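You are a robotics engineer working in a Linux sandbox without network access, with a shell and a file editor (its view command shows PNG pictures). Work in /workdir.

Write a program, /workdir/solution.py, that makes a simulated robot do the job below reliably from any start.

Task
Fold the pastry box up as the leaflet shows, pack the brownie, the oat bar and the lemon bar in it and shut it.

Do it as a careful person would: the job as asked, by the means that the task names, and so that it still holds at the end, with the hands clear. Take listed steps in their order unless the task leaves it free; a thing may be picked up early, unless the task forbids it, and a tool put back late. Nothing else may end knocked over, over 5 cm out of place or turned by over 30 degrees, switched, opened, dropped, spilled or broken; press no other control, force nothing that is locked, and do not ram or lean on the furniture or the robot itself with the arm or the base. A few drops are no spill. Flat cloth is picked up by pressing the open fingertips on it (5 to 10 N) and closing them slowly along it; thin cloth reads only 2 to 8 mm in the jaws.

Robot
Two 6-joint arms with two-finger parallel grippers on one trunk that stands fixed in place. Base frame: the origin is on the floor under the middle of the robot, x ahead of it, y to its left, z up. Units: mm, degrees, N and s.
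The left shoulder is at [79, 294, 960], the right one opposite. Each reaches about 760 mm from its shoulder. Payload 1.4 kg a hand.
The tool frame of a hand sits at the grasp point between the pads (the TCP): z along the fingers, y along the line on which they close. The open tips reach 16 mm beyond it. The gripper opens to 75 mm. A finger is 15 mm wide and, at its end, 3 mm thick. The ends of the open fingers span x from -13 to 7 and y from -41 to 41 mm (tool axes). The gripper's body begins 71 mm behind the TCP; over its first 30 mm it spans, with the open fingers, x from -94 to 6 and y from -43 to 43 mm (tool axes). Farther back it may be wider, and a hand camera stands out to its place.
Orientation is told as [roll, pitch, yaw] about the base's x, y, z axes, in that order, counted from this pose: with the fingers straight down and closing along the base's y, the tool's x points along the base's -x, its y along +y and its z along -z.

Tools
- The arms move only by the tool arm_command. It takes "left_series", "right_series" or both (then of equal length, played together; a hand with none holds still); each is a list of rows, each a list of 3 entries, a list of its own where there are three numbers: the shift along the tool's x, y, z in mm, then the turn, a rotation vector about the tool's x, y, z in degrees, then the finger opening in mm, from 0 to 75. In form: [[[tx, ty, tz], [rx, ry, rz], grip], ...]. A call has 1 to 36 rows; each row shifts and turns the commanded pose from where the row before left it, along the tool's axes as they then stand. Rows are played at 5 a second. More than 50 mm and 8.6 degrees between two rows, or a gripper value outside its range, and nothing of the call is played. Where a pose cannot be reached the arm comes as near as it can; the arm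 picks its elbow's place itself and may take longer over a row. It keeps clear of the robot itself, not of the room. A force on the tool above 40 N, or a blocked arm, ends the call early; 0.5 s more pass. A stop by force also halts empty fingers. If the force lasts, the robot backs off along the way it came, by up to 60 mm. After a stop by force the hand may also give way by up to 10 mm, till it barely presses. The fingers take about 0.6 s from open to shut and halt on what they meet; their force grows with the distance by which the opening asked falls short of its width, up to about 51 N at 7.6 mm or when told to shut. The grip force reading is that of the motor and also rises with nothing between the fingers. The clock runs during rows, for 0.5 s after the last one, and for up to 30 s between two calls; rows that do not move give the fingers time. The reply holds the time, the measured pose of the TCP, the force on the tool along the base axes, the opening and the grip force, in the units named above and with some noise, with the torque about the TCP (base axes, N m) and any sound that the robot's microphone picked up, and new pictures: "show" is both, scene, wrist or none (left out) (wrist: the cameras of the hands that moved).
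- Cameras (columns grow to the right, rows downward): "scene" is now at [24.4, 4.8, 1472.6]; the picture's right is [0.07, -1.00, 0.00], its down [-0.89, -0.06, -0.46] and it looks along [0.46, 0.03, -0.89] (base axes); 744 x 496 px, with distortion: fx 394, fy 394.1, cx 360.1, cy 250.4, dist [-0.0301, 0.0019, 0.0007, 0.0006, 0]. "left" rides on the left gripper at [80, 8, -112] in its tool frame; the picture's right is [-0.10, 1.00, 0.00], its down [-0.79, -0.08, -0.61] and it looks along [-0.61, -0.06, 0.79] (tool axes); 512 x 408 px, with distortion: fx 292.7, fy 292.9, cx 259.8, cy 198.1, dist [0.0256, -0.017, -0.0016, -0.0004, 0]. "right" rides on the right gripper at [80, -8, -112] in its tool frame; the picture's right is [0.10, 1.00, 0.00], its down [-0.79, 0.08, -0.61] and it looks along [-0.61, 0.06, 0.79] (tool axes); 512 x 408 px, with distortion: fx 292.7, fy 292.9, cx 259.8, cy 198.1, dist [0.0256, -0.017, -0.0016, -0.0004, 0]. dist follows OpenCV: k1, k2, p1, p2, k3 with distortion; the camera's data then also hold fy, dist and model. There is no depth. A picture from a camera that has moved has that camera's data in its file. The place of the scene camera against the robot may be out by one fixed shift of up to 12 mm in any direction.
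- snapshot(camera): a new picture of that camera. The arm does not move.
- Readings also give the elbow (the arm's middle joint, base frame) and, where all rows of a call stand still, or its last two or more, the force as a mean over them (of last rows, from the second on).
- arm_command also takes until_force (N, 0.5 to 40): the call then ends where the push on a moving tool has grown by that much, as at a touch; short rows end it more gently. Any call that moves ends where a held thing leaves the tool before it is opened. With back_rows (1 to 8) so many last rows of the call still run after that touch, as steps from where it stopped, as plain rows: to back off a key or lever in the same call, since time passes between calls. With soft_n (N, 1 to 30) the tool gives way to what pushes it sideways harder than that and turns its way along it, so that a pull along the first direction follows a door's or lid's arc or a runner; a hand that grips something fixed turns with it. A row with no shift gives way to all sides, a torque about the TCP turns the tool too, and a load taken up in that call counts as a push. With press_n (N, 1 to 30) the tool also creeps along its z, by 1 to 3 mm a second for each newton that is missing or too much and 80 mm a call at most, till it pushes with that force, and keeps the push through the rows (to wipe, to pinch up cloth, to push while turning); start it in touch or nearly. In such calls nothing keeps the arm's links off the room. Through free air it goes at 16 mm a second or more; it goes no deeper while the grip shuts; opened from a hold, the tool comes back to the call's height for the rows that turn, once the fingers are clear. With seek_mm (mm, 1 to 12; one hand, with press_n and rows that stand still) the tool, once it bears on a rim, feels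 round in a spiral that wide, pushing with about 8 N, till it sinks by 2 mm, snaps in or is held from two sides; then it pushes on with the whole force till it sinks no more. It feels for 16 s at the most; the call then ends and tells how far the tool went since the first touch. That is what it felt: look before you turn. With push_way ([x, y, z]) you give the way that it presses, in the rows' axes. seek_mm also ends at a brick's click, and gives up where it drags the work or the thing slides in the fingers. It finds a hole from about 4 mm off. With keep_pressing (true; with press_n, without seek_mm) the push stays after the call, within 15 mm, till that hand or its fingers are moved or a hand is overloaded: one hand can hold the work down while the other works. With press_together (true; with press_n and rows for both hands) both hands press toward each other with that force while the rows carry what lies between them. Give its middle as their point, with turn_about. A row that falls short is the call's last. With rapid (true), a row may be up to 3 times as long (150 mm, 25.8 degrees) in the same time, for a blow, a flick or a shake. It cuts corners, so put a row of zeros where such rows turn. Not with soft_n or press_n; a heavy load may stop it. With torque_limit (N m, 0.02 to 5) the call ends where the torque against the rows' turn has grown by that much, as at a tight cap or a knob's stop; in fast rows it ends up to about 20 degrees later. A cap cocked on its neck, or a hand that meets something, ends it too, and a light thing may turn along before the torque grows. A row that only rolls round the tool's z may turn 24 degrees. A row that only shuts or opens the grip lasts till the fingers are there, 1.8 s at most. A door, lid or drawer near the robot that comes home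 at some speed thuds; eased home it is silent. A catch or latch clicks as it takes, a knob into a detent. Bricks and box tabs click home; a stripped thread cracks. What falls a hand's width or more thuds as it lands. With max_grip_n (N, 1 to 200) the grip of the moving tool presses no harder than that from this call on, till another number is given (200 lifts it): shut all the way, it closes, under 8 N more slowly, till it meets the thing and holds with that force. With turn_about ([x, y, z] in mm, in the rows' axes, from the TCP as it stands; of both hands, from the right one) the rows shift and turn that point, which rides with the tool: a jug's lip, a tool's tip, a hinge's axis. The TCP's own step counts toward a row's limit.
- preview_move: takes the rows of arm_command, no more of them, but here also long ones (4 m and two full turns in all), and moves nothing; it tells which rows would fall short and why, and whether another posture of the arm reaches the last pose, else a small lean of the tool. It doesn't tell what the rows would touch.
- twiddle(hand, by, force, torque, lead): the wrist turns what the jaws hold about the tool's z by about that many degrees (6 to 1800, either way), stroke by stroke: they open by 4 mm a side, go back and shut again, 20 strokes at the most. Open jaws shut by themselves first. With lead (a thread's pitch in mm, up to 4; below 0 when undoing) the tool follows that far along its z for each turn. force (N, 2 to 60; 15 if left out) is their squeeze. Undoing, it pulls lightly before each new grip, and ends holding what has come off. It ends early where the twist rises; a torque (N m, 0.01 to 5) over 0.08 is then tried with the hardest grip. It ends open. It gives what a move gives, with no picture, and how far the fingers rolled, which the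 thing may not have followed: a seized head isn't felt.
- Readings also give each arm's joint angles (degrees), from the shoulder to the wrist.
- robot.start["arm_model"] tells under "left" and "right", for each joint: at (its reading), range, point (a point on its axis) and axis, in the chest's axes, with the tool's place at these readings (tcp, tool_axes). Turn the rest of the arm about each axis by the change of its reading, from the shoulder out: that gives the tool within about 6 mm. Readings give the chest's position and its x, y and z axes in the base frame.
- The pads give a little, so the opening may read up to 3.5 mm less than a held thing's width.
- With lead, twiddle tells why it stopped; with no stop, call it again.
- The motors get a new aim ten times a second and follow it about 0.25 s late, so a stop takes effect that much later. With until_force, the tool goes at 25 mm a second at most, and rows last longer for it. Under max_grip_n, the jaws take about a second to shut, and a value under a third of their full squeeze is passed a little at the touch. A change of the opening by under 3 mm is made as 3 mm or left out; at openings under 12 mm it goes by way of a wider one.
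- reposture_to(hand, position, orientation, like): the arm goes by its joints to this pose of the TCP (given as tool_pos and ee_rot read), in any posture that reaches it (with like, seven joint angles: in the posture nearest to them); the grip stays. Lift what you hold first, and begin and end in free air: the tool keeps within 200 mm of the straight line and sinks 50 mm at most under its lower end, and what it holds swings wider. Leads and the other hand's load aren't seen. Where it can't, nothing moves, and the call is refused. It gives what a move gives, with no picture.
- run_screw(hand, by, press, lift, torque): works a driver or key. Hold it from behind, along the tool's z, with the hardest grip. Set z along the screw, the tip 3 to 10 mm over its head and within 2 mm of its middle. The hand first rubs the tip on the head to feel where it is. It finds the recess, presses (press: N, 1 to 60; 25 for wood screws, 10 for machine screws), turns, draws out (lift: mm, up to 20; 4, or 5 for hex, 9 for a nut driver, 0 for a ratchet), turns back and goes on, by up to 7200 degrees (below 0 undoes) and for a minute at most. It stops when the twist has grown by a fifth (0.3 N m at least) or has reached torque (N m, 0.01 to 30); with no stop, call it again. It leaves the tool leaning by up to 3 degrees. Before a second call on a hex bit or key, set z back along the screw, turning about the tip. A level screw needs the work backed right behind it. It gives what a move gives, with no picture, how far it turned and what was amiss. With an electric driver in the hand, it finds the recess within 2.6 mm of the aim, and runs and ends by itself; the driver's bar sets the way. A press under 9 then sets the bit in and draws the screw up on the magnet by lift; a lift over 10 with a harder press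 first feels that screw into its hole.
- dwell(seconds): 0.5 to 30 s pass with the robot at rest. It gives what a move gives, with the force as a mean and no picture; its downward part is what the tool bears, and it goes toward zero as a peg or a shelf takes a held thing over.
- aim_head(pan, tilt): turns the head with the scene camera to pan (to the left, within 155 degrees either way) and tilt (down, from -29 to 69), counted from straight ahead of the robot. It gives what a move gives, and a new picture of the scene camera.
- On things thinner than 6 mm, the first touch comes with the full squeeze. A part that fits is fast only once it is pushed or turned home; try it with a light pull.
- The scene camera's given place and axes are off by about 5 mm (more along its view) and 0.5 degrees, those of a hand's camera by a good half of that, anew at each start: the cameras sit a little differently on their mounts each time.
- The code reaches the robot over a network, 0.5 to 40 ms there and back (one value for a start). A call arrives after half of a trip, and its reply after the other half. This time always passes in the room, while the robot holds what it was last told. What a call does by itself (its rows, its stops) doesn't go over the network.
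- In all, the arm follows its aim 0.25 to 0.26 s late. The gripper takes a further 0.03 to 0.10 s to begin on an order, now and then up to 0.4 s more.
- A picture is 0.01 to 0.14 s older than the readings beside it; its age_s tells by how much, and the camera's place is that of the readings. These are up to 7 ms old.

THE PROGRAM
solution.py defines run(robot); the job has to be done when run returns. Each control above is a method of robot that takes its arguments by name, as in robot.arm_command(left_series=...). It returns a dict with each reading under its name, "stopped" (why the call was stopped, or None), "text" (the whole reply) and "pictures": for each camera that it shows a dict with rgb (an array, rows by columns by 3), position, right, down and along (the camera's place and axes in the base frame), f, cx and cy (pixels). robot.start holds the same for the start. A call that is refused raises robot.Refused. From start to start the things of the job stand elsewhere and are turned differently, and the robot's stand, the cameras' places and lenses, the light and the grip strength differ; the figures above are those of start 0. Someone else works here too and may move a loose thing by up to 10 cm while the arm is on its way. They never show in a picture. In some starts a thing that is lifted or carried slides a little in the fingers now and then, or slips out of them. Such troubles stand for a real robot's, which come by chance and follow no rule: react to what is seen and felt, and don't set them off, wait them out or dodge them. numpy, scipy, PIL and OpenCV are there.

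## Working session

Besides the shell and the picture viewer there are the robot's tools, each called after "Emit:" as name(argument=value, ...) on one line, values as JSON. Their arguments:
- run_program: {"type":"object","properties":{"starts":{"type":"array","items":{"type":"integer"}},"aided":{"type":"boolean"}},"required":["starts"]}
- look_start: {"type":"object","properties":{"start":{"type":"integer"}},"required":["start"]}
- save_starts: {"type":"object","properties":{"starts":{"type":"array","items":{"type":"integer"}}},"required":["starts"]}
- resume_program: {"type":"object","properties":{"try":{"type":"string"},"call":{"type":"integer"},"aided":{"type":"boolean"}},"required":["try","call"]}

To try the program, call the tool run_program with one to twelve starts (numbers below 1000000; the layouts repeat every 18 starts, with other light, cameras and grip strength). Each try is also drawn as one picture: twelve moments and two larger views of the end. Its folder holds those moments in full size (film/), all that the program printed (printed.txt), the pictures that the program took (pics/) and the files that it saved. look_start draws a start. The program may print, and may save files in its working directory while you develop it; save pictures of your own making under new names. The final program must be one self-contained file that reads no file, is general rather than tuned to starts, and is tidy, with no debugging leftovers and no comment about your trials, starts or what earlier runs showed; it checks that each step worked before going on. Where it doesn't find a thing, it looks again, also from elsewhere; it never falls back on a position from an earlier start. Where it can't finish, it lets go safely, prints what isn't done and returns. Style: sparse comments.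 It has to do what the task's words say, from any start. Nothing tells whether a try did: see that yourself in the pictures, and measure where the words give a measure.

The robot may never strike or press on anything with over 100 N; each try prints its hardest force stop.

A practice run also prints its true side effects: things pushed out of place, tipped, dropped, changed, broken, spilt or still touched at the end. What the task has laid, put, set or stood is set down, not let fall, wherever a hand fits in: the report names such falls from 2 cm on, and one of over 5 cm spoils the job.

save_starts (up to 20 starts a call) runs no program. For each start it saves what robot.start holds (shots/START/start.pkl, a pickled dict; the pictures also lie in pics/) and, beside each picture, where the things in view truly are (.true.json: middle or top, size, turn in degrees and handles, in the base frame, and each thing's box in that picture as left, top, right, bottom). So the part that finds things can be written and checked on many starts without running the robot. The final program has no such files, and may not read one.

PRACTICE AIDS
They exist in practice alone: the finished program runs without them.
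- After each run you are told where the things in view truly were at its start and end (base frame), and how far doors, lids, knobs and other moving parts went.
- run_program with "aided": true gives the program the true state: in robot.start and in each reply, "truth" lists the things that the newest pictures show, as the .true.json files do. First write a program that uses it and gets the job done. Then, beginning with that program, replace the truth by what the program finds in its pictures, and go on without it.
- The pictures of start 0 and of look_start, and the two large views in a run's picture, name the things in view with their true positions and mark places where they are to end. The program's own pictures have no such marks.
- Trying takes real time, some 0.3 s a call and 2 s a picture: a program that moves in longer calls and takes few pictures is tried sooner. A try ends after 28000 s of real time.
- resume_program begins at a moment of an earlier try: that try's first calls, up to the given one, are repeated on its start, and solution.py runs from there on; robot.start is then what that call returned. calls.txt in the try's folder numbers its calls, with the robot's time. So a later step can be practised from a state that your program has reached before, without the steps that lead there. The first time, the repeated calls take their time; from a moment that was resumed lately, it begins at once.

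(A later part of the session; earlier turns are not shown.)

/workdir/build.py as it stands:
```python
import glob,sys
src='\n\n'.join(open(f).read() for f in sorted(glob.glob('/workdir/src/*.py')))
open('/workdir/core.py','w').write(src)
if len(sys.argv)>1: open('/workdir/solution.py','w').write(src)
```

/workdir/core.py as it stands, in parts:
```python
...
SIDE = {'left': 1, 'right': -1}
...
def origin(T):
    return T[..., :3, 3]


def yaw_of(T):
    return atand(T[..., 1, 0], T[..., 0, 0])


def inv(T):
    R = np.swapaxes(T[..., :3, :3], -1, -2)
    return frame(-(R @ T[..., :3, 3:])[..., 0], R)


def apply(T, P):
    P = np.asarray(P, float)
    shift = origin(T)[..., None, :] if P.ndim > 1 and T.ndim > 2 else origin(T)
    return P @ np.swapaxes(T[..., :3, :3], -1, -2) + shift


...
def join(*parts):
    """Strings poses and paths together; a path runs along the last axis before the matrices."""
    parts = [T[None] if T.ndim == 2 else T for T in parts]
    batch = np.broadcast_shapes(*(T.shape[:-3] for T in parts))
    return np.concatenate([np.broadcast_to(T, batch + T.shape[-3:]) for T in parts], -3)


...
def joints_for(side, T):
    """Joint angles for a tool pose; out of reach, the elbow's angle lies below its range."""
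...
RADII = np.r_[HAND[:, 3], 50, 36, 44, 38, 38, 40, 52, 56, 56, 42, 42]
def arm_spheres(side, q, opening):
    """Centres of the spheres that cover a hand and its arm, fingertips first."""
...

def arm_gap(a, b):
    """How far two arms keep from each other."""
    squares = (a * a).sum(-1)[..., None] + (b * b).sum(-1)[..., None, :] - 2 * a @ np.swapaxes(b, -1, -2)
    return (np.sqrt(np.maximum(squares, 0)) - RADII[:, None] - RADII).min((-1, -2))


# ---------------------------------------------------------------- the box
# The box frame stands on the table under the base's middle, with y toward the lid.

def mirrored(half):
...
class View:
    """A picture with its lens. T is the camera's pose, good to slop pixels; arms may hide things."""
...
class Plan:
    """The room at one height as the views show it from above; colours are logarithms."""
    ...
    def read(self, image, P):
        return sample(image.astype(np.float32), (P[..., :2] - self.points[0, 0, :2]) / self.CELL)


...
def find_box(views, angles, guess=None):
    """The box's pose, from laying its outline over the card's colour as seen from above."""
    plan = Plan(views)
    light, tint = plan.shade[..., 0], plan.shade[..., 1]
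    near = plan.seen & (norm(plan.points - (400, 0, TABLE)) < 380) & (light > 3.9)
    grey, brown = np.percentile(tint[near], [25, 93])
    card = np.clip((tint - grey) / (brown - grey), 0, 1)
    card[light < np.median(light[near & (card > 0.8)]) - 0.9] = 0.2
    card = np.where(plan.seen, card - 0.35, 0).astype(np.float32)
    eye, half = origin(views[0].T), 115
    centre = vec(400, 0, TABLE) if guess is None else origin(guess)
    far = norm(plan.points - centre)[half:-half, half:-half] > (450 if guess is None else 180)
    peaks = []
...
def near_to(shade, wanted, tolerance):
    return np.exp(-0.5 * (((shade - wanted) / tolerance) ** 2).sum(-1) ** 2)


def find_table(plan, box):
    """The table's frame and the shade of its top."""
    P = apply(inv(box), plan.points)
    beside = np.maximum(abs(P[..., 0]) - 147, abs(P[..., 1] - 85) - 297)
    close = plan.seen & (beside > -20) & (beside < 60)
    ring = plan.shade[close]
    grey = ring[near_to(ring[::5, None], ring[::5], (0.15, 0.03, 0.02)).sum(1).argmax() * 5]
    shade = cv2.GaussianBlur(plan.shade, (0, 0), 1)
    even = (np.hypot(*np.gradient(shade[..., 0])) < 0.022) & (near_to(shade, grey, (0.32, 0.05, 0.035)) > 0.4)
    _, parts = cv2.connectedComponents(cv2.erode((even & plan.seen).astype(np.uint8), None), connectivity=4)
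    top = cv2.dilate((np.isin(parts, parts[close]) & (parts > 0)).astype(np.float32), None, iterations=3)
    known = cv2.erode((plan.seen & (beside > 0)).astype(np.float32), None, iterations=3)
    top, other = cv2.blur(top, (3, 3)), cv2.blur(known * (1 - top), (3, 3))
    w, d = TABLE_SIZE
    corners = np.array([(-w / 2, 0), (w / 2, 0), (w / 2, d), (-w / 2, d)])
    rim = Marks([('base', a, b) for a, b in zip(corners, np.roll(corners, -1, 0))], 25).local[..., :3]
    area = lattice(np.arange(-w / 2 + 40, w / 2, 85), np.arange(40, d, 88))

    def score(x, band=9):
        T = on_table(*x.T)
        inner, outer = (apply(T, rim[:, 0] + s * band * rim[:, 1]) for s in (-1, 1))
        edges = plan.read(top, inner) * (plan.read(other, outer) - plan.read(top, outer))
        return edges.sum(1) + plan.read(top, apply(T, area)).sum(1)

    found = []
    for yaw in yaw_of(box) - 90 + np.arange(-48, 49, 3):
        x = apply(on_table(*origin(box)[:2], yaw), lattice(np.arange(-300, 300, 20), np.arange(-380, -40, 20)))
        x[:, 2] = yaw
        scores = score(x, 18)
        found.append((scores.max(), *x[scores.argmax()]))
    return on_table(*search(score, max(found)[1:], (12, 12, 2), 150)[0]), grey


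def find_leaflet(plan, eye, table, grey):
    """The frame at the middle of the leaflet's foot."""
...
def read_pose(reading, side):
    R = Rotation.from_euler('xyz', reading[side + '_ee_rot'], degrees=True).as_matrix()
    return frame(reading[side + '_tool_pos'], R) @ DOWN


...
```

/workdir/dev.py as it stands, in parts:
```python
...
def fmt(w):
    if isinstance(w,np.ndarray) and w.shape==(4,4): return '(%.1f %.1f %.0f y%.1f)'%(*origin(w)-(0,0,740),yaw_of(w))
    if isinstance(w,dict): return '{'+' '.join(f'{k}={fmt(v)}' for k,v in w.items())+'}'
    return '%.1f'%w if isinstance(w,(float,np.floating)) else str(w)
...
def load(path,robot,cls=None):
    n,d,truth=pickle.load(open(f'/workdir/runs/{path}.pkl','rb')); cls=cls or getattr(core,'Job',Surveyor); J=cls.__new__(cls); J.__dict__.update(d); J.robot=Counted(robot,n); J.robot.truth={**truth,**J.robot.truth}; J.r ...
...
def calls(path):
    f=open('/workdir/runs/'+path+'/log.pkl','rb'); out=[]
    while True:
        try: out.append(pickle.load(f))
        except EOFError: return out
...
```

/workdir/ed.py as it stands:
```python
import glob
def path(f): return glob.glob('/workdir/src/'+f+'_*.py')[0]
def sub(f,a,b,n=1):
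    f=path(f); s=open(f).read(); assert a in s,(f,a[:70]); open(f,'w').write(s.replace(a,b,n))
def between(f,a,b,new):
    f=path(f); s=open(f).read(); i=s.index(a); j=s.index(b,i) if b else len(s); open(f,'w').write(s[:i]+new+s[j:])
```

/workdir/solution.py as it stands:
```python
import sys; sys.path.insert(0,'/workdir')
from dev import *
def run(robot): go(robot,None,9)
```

```bash
cd /workdir && sed -n 60,204p src/c_box.py; ls runs | awk -F_start '{l=$2%18; if(l==1||l==7||l==15) printf "%s ", $0}'; ls *.py
```

```text
        poses[name] = poses[panel.parent] @ panel.seat @ turn(X, angles.get(name, 0))
    del poses[None]
    return poses


SIDES = ('far side', 'near side')
EARS = ('far front ear', 'near front ear', 'far back ear', 'near back ear')
FRONT_PANELS = ('front', 'top', 'inner', *EARS[:2])
WALLS = FRONT_PANELS + SIDES + EARS[2:]
WINGS = ('near wing', 'far wing')
LID_PANELS = ('back', 'lid', 'flap', *WINGS)


def locked(angles):
    return angles.get('top', 0) == 90


def shut(angles):
    return angles.get('back', 0) > 80 and angles.get('lid', 0) > 84


def hinge(angles, name):
    return unfold({**angles, name: 0})[name]


def with_children(names):
    family = set(names)
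    for name, panel in PANELS.items():
        if panel.parent in family:
            family.add(name)
    return family


class Marks:
    """Points on panels, each with the direction across the edge or line that it lies on."""

    def __init__(self, segments, spacing=4):
        rows = []
        for name, a, b in segments:
            way = unit(np.subtract(b, a, dtype=float))
            for t in np.arange(2.5, math.dist(a, b) - 2.4, spacing):
                rows.append((NAMES.index(name), *(a + t * way), 0, 1, way[1], -way[0], 0, 0, 0, 0, 1, 0))
        rows = np.array(rows)
        self.panel, self.local = rows[:, 0].astype(int), rows[:, 1:].reshape(-1, 3, 4)

    def placed(self, angles, pick=slice(None)):
        """The points, their directions and their panels' normals, in the box frame."""
        poses = np.array(list(unfold(angles).values()))
        return np.einsum('nij,nkj->kni', poses[self.panel[pick], :3], self.local[pick])


EDGES = Marks([(name, a[:2], b[:2]) for name, p in PANELS.items() for a, b in zip(p.outline, np.roll(p.outline, -1, 0))])


def blank_lines():
    """Slots, slits and creases, each in the frame of the panel that has to lie flat for it to show as a dark line."""
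    flat = unfold({})
    for end, s in (('near', -1), ('far', 1)):
        for name, x0, y0, x1, y1 in (
                ('base', 36, -90, 70, -90), ('front', 0, -96.8, 88, -96.8), ('back', 0, 96.7, 88, 96.7), ('lid', 0, 151.9, 84, 151.9),
                ('flap', 0, 334, 80, 334), (end + ' side', 91.3, -85, 91.3, 85), (end + ' wing', 86.8, 165, 86.8, 325),
                (end + ' front ear', 93.6, -97, 93.6, -149), (end + ' front ear', 98, -93.5, 143, -93.5),
                (end + ' back ear', 93.2, 97, 93.2, 147), (end + ' back ear', 98, 93.4, 143, 93.4)):
            yield name, *apply(inv(flat[name]), [(s * x0, y0, 0), (s * x1, y1, 0)])[:, :2]


LINES = Marks(blank_lines())


def lying(angles):
    return set(NAMES) - with_children(name for name, angle in angles.items() if abs(angle) > 3)


def surface(angles, spacing=25):
    """Points all over the card, in the box frame."""
    points = [EDGES.placed(angles, slice(None, None, spacing // 4))[0]]
    for name, T in unfold(angles).items():
        panel = PANELS[name]
        grid = lattice(*(np.arange(a + 2, b, 1.6 * spacing) for a, b in zip(panel.low[:2], panel.high)))
        points.append(apply(T, np.vstack([panel.outline, grid[panel.holds(grid)]])))
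    return np.vstack(points)


def card_distance(eye, rays, angles):
    """How far along each ray from eye (box frame) it first meets the card."""
    first = np.full(len(rays), np.inf)
    for name, T in unfold(angles).items():
        start, way = apply(inv(T), eye), rays @ T[:3, :3]
        for face in (CARD / 2, -CARD / 2):
            t = (face - start[2]) / np.where(abs(way[:, 2]) < 1e-9, 1e-9, way[:, 2])
            hit = (t > 0) & PANELS[name].holds(start + t[:, None] * way)
            first = np.where(hit, np.minimum(first, t), first)
    return first


def bare(angles, spots):
    """Those of the spots that lie on flat card with nothing over them."""
    eye, raised = vec(0, 50, 1e5), {name: angle for name, angle in angles.items() if abs(angle) > 3}
    return spots[abs(card_distance(eye, unit(spots - eye), raised) - norm(spots - eye)) < 0.5]


CAKES = {'brownie': vec(55, 55, 24), 'oat bar': vec(85, 45, 22), 'lemon bar': vec(70, 45, 21)}


# ---------------------------------------------------------------- the room

class Block:
    def __init__(self, T, low, high):
        self.T, self.into, self.low, self.high = T, inv(T), np.array(low, float), np.array(high, float)

    def distance(self, P):
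        """Signed distance of points from the block."""
        beyond = abs(apply(self.into, P) - (self.high + self.low) / 2) - (self.high - self.low) / 2
        x, y, z = np.moveaxis(beyond, -1, 0)
        deepest = np.maximum(np.maximum(x, y), z)
        return np.where(deepest < 0, deepest, np.sqrt(np.maximum(x, 0) ** 2 + np.maximum(y, 0) ** 2 + np.maximum(z, 0) ** 2))

    def hides(self, eye, P, rim=0):
        start = apply(self.into, eye)
        way = apply(self.into, P) - start + 1e-9
        a, b = (self.low - rim - start) / way, (self.high + rim - start) / way
        return np.minimum(a, b).max(-1).clip(0) < np.maximum(a, b).min(-1).clip(None, 1)


CHEST = Block(np.eye(4), (-100, -421, 797), (169, 421, 862))
NECK = Block(np.eye(4), (-70, -60, 860), (65, 60, 1600))
SHOULDERS = {side: Block(frame(shoulder_of(side)), (-48, -48, -100), (48, 48, 90)) for side in SIDE}
TABLE_SIZE = vec(1100, 700)
LEAFLET_SIZE, LEAFLET_LEAN = vec(420, 316), 33


def furniture(table):
    """What stands round the table, whose frame has x along its near edge to the right and y away from that edge."""
    half = TABLE_SIZE[0] / 2
    return [Block(table, (half, -2000, -700), (half + 500, 2000, 1500)),
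            Block(table, (-half - 900, -2000, -700), (-half - 20, 2000, 330)),
            Block(table, (-half, 470, -100), (half, 1000, 150))]


def leaflet_block(foot):
    return Block(foot @ turn(X, 90 - LEAFLET_LEAN), (-LEAFLET_SIZE[0] / 2, 0, -150), (LEAFLET_SIZE[0] / 2, LEAFLET_SIZE[1], 0))


def cake_block(name, T):
    return Block(T, CAKES[name] * (-0.5, -0.5, 0), CAKES[name] * (0.5, 0.5, 1))
002_start7 003_start7 005_start15 006_start15 007_start15 008_start15 009_start15 010_start15 011_start15 038_start15 039_start15 040_start15 041_start15 042_start15 043_start15 044_start15 045_start15 046_start15 047_start15 048_start15 049_start15 050_start15 051_start15 052_start15 053_start15 054_start15 055_start15 056_start15 057_start15 058_start15 059_start15 060_start15 061_start15 062_start15 063_start15 064_start15 065_start15 066_start15 067_start15 068_start15 069_start15 070_start15 071_start15 072_start19 073_start15 075_start15 076_start15 077_start15 078_start15 079_start15 080_start15 081_start15 082_start15 083_start15 084_start15 090_start25 094_start33 094_start43 098_start33 099_start33 100_start33 101_start33 102_start33 103_start33 104_start33 105_start37 106_start15 110_start199 build.py
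core.py
cs.py
cv.py
dev.py
devsol.py
e1.py
e2.py
ed.py
fake.py
lg.py
mklay.py
mont.py
off.py
ov.py
pic.py
sl.py
solution.py
t1.py
t2.py
t3.py
t4.py
t5.py
t6.py
t7.py
t8.py
t9.py
tips.py
tr.py
why.py
```

```bash
cd /workdir && cat > t8.py <<'E'
from dev import *
import glob,json,sys
def views_of(R,count=4):
    C=calls(R); pics=sorted(glob.glob(f'runs/{R}/pics/*scene.png'))[1:]
    out=[];rd=None;i=0
    for n,k,a,r,h in C:
        if 'left_tool_pos' in r: rd=r
        if k=='aim_head' or k=='snapshot' and a['camera']=='scene':
            p=pics[i]; i+=1
            pic=json.load(open(p[:-3]+'json')); pic['rgb']=cv2.imread(p)[...,::-1]; v=View(pic)
            v.arms=[arm_spheres(s,joints_for(s,read_pose(rd,s)),rd[s+'_opening']) for s in SIDE]
            out.append(v)
            if len(out)==count: break
    return out[::-1]
if __name__=='__main__':
  ims=[]
  for R in sys.argv[1:]:
    V=views_of(R,3); box=find_box(V,{}); plan=Plan(V); table,grey=find_table(plan,box)
    print(R,fmt(table),fmt(box),fmt(inv(table)@box))
    col=np.ones(plan.shade.shape); col[...,0]=plan.shade[...,0]; col[...,2]=plan.shade[...,0]-plan.shade[...,1]; col[...,1]=plan.shade[...,0]-plan.shade[...,2]
    im=np.clip(np.exp(col)*1.3,0,255).astype(np.uint8)[...,::-1].copy()
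    c=apply(table,np.array([(-550,0,0),(550,0,0),(550,700,0),(-550,700,0)]))
    cv2.polylines(im,[((c[:,:2]-plan.points[0,0,:2])/4).astype(np.int32)],True,(0,0,255))
    ims.append(cv2.resize(im.transpose(1,0,2)[::-1,::-1],None,fx=1.2,fy=1.2))
  while len(ims)%3: ims.append(ims[0]*0)
  cv2.imwrite('v/tab.png',np.vstack([np.hstack(ims[i:i+3]) for i in range(0,len(ims),3)]))
E
python3 t8.py 110_start199 105_start37 106_start15 104_start33 090_start25 094_start43
```

```text
110_start199 (26.2 207.2 0 y-102.3) (323.8 116.4 0 y-16.8) (25.5 310.1 -740 y85.5)
105_start37 (97.8 129.1 0 y-89.7) (327.8 116.7 0 y-16.8) (13.7 229.9 -740 y72.9)Traceback (most recent call last):
  File "/workdir/t8.py", line 18, in <module>
    V=views_of(R,3); box=find_box(V,{}); plan=Plan(V); table,grey=find_table(plan,box)
                         ~~~~~~~~^^^^^^
  File "/workdir/core.py", line 598, in find_box
    grey, brown = np.percentile(tint[near], [25, 93])
                  ~~~~~~~~~~~~~^^^^^^^^^^^^^^^^^^^^^^
    return _quantile_unchecked(
        a, q, axis, out, overwrite_input, method, keepdims, weights)
    return _ureduce(a,
                    func=_quantile_ureduce_func,
    ...<5 lines>...
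                    overwrite_input=overwrite_input,
                    method=method)
    r = func(a, **kwargs)
    result = _quantile(arr,
                       quantiles=q,
    ...<2 lines>...
                       out=out,
                       weights=wgt)
    slices_having_nans = np.isnan(arr[-1, ...])
                                  ~~~^^^^^^^^^
IndexError: index -1 is out of bounds for axis 0 with size 0
```

View /workdir/v/tab.png

```text
The path /workdir/v/tab.png does not exist. Please provide a valid path.
```

```bash
cd /workdir && for r in $(ls runs | awk -F_start '{l=$2%18; if(l==1||l==7||l==15) print $0}'); do [ -f runs/$r/log.pkl ] && python3 - $r <<'E'
import pickle,sys
try:
    n=pickle.load(open('runs/%s/log.pkl'%sys.argv[1],'rb'))[0]
    if n==1: print(sys.argv[1],end=' ')
except Exception as e: pass
E
done
```

```text
077_start15 078_start15 079_start15 090_start25 094_start33 094_start43 105_start37 106_start15 110_start199 
```

```bash
cd /workdir && python3 t8.py 110_start199 105_start37 079_start15 094_start33 090_start25 094_start43 2>&1 | tail -8
```

```text
110_start199 (26.2 207.2 0 y-102.3) (323.8 116.4 0 y-16.8) (25.5 310.1 -740 y85.5)
105_start37 (97.8 129.1 0 y-89.7) (327.8 116.7 0 y-16.8) (13.7 229.9 -740 y72.9)
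079_start15 (259.0 -59.1 0 y-90.0) (388.0 -85.4 0 y8.5) (26.3 129.0 -740 y98.5)
094_start33 (245.2 -57.2 0 y-90.2) (374.2 -83.6 0 y8.5) (26.0 129.1 -740 y98.7)
090_start25 (259.2 -122.5 0 y-90.1) (450.8 -147.1 0 y-18.5) (24.2 191.6 -740 y71.6)
094_start43 (251.4 -122.9 0 y-89.6) (444.6 -147.1 0 y-18.2) (25.5 193.0 -740 y71.4)
```

View /workdir/v/tab.png

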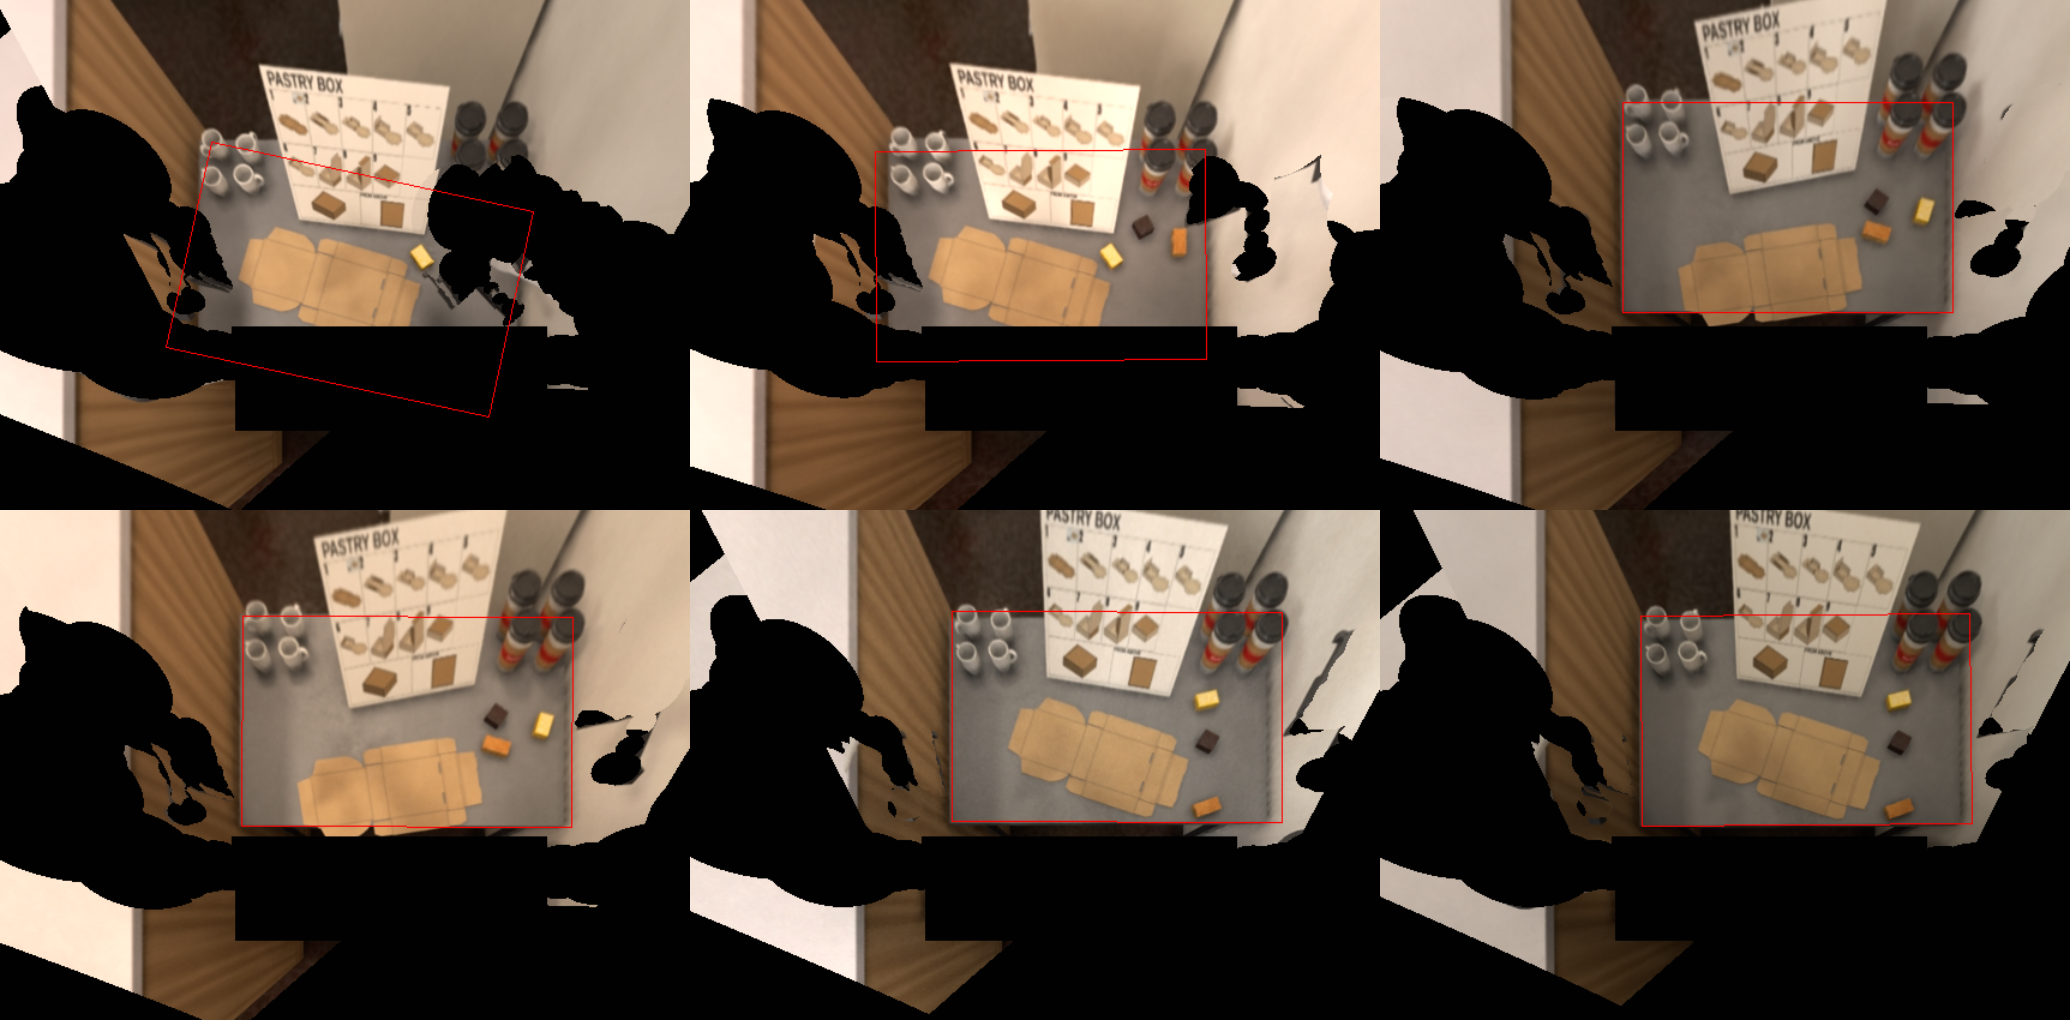

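```bash
cd /workdir && cat > t7.py <<'E'
from t8 import *
import inspect
src=inspect.getsource(find_table).replace('    found = []','    G.update(locals())\n    found = []')
G={}; exec(src,globals())
ims=[]
for R in sys.argv[1:]:
    V=views_of(R,3); p=f'runs/{R}/pics/000_scene.png'; pic=json.load(open(p[:-3]+'json')); pic['rgb']=cv2.imread(p)[...,::-1]; v=View(pic)
    c=calls(R)[0][4]; v.arms=[arm_spheres(s,joints_for(s,c[s]),75) for s in SIDE]
    for W in (V[1:]+[v],V+[v]):
        box=find_box(W,{}); plan=Plan(W); table,grey=find_table(plan,box)
        print(R,fmt(table),G['score'](np.array([[*origin(table)[:2],yaw_of(table)],[130,130,-90],[100,130,-90]])))
        im=(np.dstack([G['other'],G['top'],0*G['top']])*255).astype(np.uint8).copy()
        c=apply(table,np.array([(-550,0,0),(550,0,0),(550,700,0),(-550,700,0)]))
        cv2.polylines(im,[((c[:,:2]-plan.points[0,0,:2])/4).astype(np.int32)],True,(0,0,255))
        ims.append(cv2.resize(im.transpose(1,0,2)[::-1,::-1][60:380,60:520],None,fx=2,fy=2))
cv2.imwrite('v/tab.png',np.vstack([np.hstack(ims[i:i+2]) for i in range(0,len(ims),2)]))
E
python3 t7.py 110_start199 105_start37 2>&1 | tail -8
```

```text
110_start199 (91.0 389.7 0 y-142.5) [25.5 13.9 18.5]
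110_start199 (92.3 390.9 0 y-142.7) [25.3 14.2 18.9]
105_start37 (94.3 84.0 0 y-90.3) [34.2 21.8 24.2]
105_start37 (97.8 129.1 0 y-89.7) [46.  42.2 45.4]
```

View /workdir/v/tab.png

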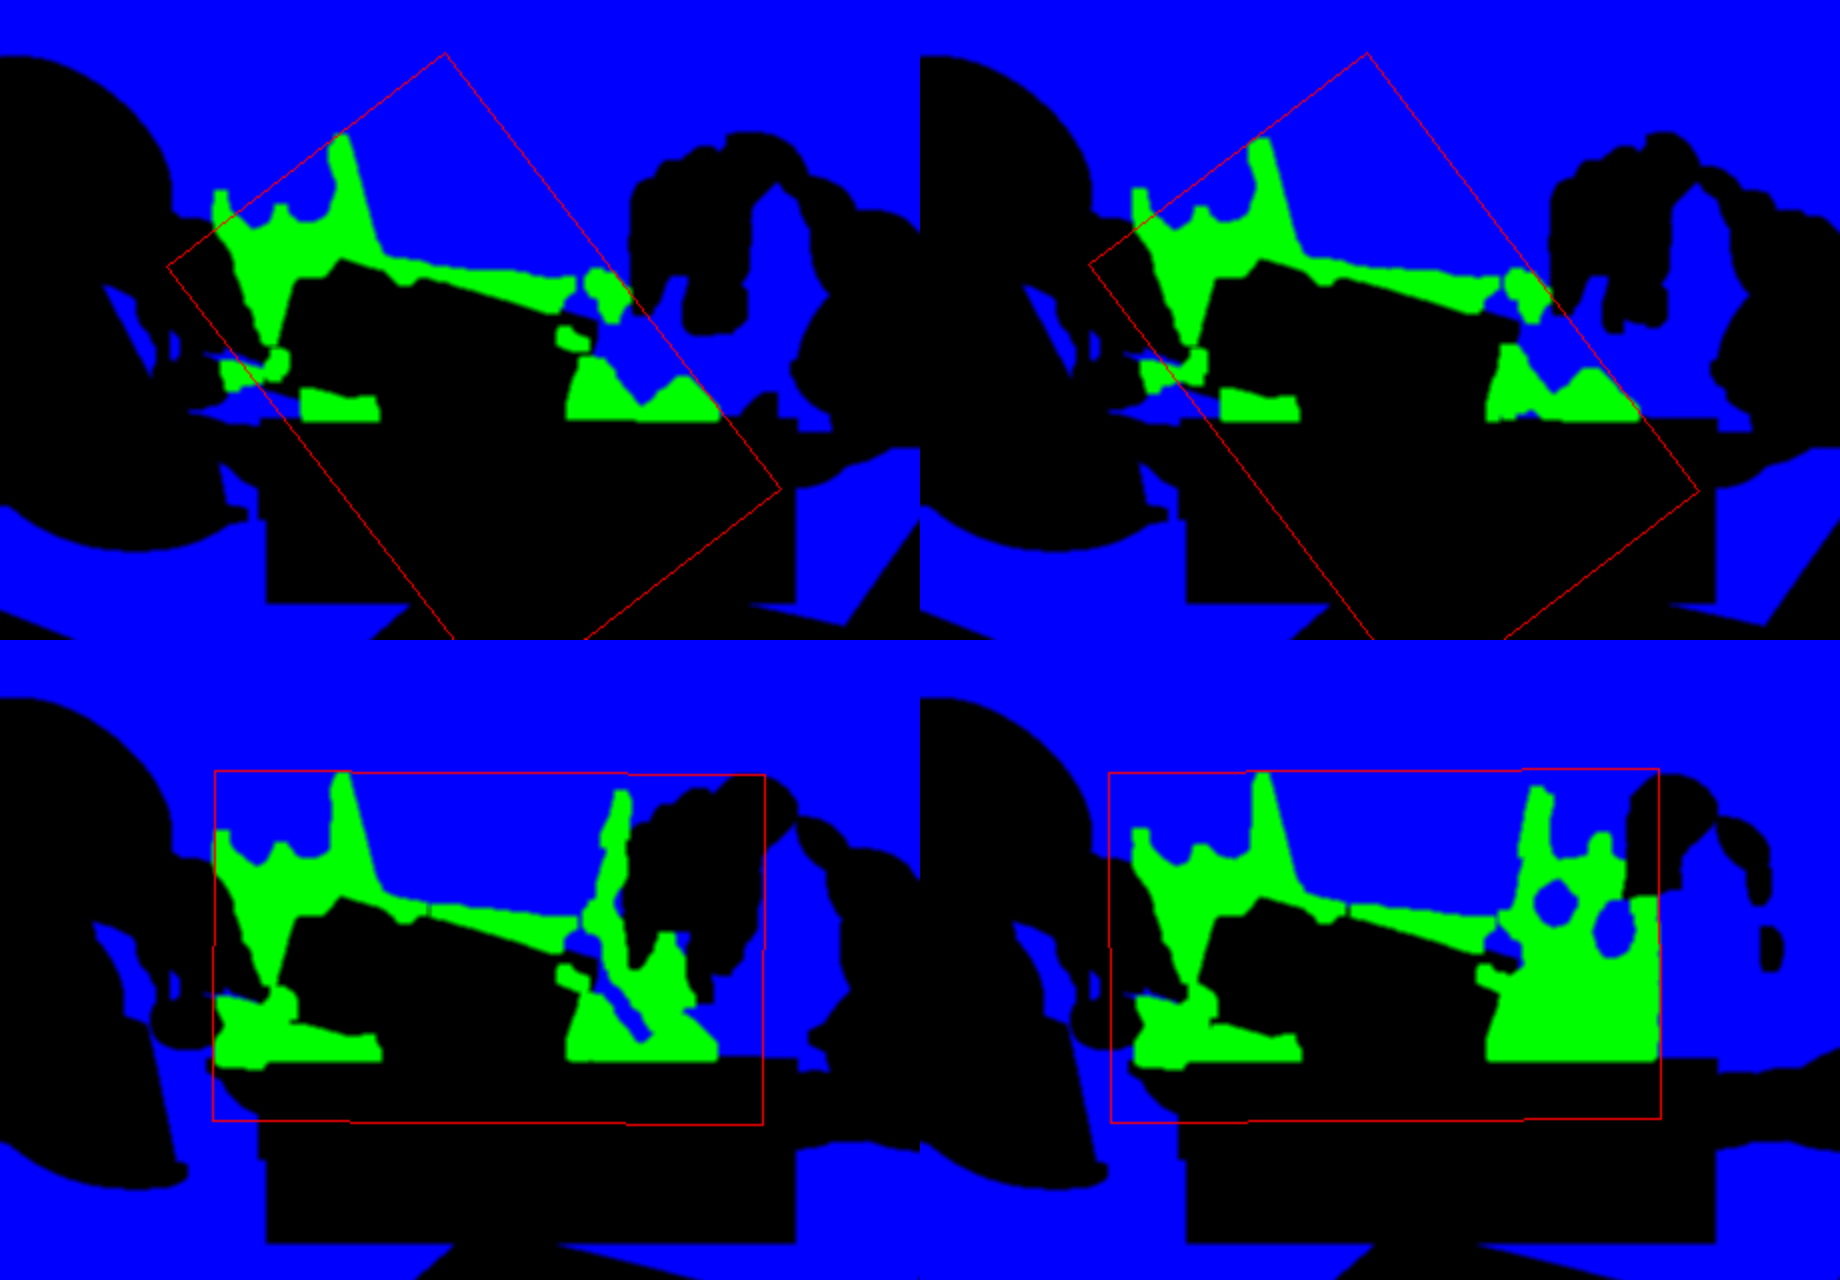

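```bash
cd /workdir && python3 - <<'E'
import cv2,glob,numpy as np
p=sorted(glob.glob('runs/110_start199/pics/*scene.png'))[:4]
cv2.imwrite('v/a.png',np.vstack([np.hstack([cv2.imread(x) for x in p[i:i+2]]) for i in (0,2)]))
E
```

```text
(no output)
```

View /workdir/v/a.png

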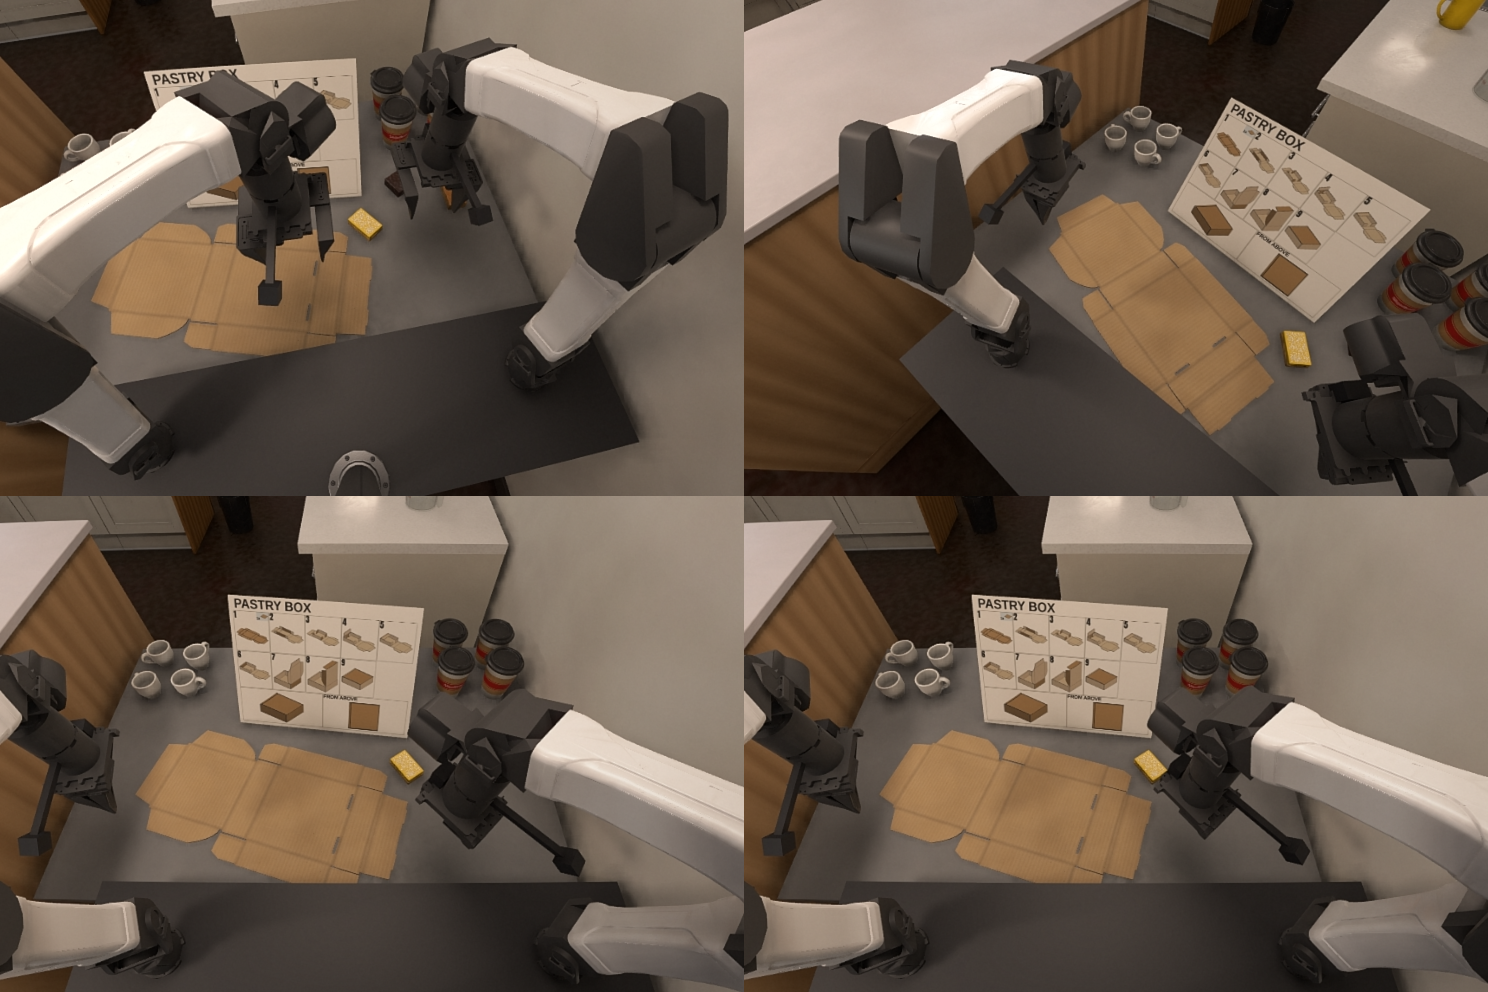

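```bash
cd /workdir && cat > e1.py <<'E'
from ed import *
between('b','def arm_gap',None,'''def arm_gap(a, b):
    """How far two arms keep from each other."""
    own, gaps = (a * a).sum(-1)[..., None], []
    for part in np.array_split(np.arange(len(RADII)), 8):
        c = b[..., part, :]
        squares = own + (c * c).sum(-1)[..., None, :] - 2 * a @ np.swapaxes(c, -1, -2)
        gaps.append((np.sqrt(np.maximum(squares, 0)) - RADII[:, None] - RADII[part]).min((-1, -2)))
    return np.min(gaps, 0)
''')
sub('e','''def find_table(plan, box):
    """The table's frame and the shade of its top."""
    P =''','''def find_table(views, box):
    """The table's frame and the shade of its top."""
    def bare_top(plan):
        shade = cv2.GaussianBlur(plan.shade, (0, 0), 1)
        return plan.seen & (np.hypot(*np.gradient(shade[..., 0])) < 0.022) & (near_to(shade, grey, (0.32, 0.05, 0.035)) > 0.4)

    plan = Plan(views)
    P =''')
between('e',"    shade = cv2.GaussianBlur(plan.shade, (0, 0), 1)\n    even","    top = cv2.dilate",'''    even = np.any([bare_top(Plan([view])) for view in views], 0)
    _, parts = cv2.connectedComponents(cv2.erode(even.astype(np.uint8), None), connectivity=4)
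''')
sub('e',"return edges.sum(1) + plan.read(top, apply(T, area)).sum(1)","return edges.sum(1) + 3 * plan.read(top, apply(T, area)).sum(1)")
sub('g','''        plan = Plan(views)
        self.table, self.grey = find_table(plan, self.box)
        self.leaflet = find_leaflet(plan,''','''        self.table, self.grey = find_table(views, self.box)
        self.leaflet = find_leaflet(Plan(views),''')
E
python3 e1.py; python3 build.py
cat > t7.py <<'E'
from t8 import *
import time
from multiprocessing import Pool
def one(R):
  try:
    V=views_of(R,3); p=f'runs/{R}/pics/000_scene.png'; pic=json.load(open(p[:-3]+'json')); pic['rgb']=cv2.imread(p)[...,::-1]; v=View(pic)
    c=calls(R)[0][4]; v.arms=[arm_spheres(s,joints_for(s,c[s]),75) for s in SIDE]
    o=[]; box=find_box(V+[v],{})
    for W in (V[1:]+[v],V+[v]):
        table,grey=find_table(W,box); o.append(fmt(table))
    return '%2d %s %s %s'%(int(R.split('start')[1])%18,R,*o)
  except Exception as e: return '99 %s %s'%(R,str(e)[:40])
Rs=[]
for r in sorted(glob.glob('runs/*/log.pkl')):
    try:
        if pickle.load(open(r,'rb'))[0]==1 and int(r[5:8])>=90: Rs.append(r.split('/')[1])
    except Exception: pass
Rs=list({r.split('start')[1]:r for r in Rs}.values())
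with Pool(4) as p: print('\n'.join(sorted(p.map(one,Rs))))
E
time python3 t7.py
```

```text
 0 090_start18 (195.6 22.4 0 y-44.0) (195.2 22.3 0 y-44.0)
 0 094_start36 (167.4 20.2 0 y-44.1) (167.5 20.8 0 y-44.4)
 1 105_start37 (106.5 99.5 0 y-90.7) (106.0 98.7 0 y-90.7)
 1 110_start199 (106.4 99.6 0 y-90.7) (105.7 99.1 0 y-90.5)
 2 105_start38 (76.6 199.5 0 y-44.2) (78.1 206.8 0 y-45.5)
 3 090_start21 (207.2 95.9 0 y-47.8) (203.4 95.2 0 y-47.7)
 3 110_start201 (218.0 84.0 0 y-46.5) (218.7 82.0 0 y-46.4)
 4 096_start22 (193.5 37.1 0 y-40.1) (198.0 104.1 0 y-46.9)
 4 105_start40 (210.6 33.6 0 y-40.2) (204.0 35.6 0 y-40.9)
 5 090_start23 (165.3 32.8 0 y-44.6) (165.6 32.4 0 y-44.5)
 5 110_start203 (183.0 29.4 0 y-44.9) (183.1 28.4 0 y-44.9)
 6 105_start42 (112.3 99.0 0 y-45.3) (112.4 99.0 0 y-45.3)
 6 110_start204 (71.0 122.8 0 y-44.6) (70.9 123.2 0 y-44.7)
 7 090_start25 (260.2 -116.7 0 y-90.1) (257.6 -111.8 0 y-90.4)
 7 094_start43 (247.0 -117.0 0 y-90.0) (248.9 -117.4 0 y-89.7)
 8 110_start206 (103.8 34.6 0 y-45.2) (104.1 32.2 0 y-45.4)
 9 090_start27 (164.4 -2.6 0 y-41.4) (171.1 -4.9 0 y-40.7)
 9 110_start207 (71.2 -110.3 0 y-42.9) (37.9 -83.4 0 y-45.6)
10 110_start208 (141.4 -1.6 0 y-45.7) (142.4 0.5 0 y-46.2)
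11 094_start29 (211.6 60.6 0 y-44.0) (211.4 61.5 0 y-44.1)
11 096_start47 (198.5 60.6 0 y-42.9) (197.3 62.5 0 y-43.0)
11 105_start65 (208.3 60.0 0 y-43.4) (208.3 60.0 0 y-43.4)
11 110_start209 (203.4 41.6 0 y-42.6) (203.7 41.5 0 y-42.5)
12 096_start30 (192.5 16.2 0 y-43.5) (167.4 54.9 0 y-45.4)
12 110_start210 (178.2 30.2 0 y-45.1) (177.4 34.0 0 y-45.4)
13 096_start31 (181.4 28.3 0 y-43.4) (180.9 29.1 0 y-43.4)
13 105_start49 (175.2 0.6 0 y-38.5) (164.9 5.4 0 y-40.1)
14 110_start212 (195.0 6.7 0 y-43.6) (178.2 35.1 0 y-45.8)
15 094_start33 (245.1 -57.1 0 y-90.2) (244.9 -56.8 0 y-90.3)
16 090_start16 (206.0 80.0 0 y-45.7) (205.8 79.1 0 y-45.7)
16 110_start214 (200.3 54.7 0 y-89.8) (197.4 -115.8 0 y-90.6)
17 110_start215 (132.7 39.8 0 y-48.8) (135.9 20.5 0 y-46.6)
99 106_start15 'NoneType' object is not subscriptable
real	2m22.317s
user	4m19.630s
sys	0m18.350s
```

```bash
cd /workdir && sed -i 's/plan=Plan(V); table,grey=find_table(plan,box)/plan=Plan(V); table,grey=find_table(V,box)/' t8.py && python3 t8.py 096_start22 105_start40 110_start207 090_start27 105_start49 110_start214 090_start16 110_start215 096_start30
```

```text
096_start22 (193.5 41.9 0 y-40.4) (339.1 167.5 0 y32.8) (29.4 190.1 -740 y73.2)
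105_start40 (208.4 93.9 0 y-47.7) (347.2 162.7 0 y32.0) (42.6 149.0 -740 y79.6)
110_start207 (40.0 -87.3 0 y-45.2) (334.4 67.7 0 y44.2) (97.2 318.1 -740 y89.5)
090_start27 (45.2 -117.4 0 y-43.2) (329.1 51.2 0 y43.9) (91.5 317.1 -740 y87.1)
105_start49 (165.4 5.1 0 y-40.1) (318.5 130.8 0 y68.8) (36.1 194.8 -740 y109.0)
110_start214 (197.7 -120.7 0 y-90.4) (408.0 94.7 0 y18.3) (-216.8 208.8 -740 y108.7)
090_start16 (195.8 222.7 0 y-90.0) (406.3 94.3 0 y17.9) (128.6 210.4 -740 y107.9)
110_start215 (135.9 20.2 0 y-46.6) (336.0 116.6 0 y44.7) (67.5 211.6 -740 y91.3)
096_start30 (164.6 56.7 0 y-45.7) (370.3 215.0 0 y58.4) (30.5 257.7 -740 y104.0)
```

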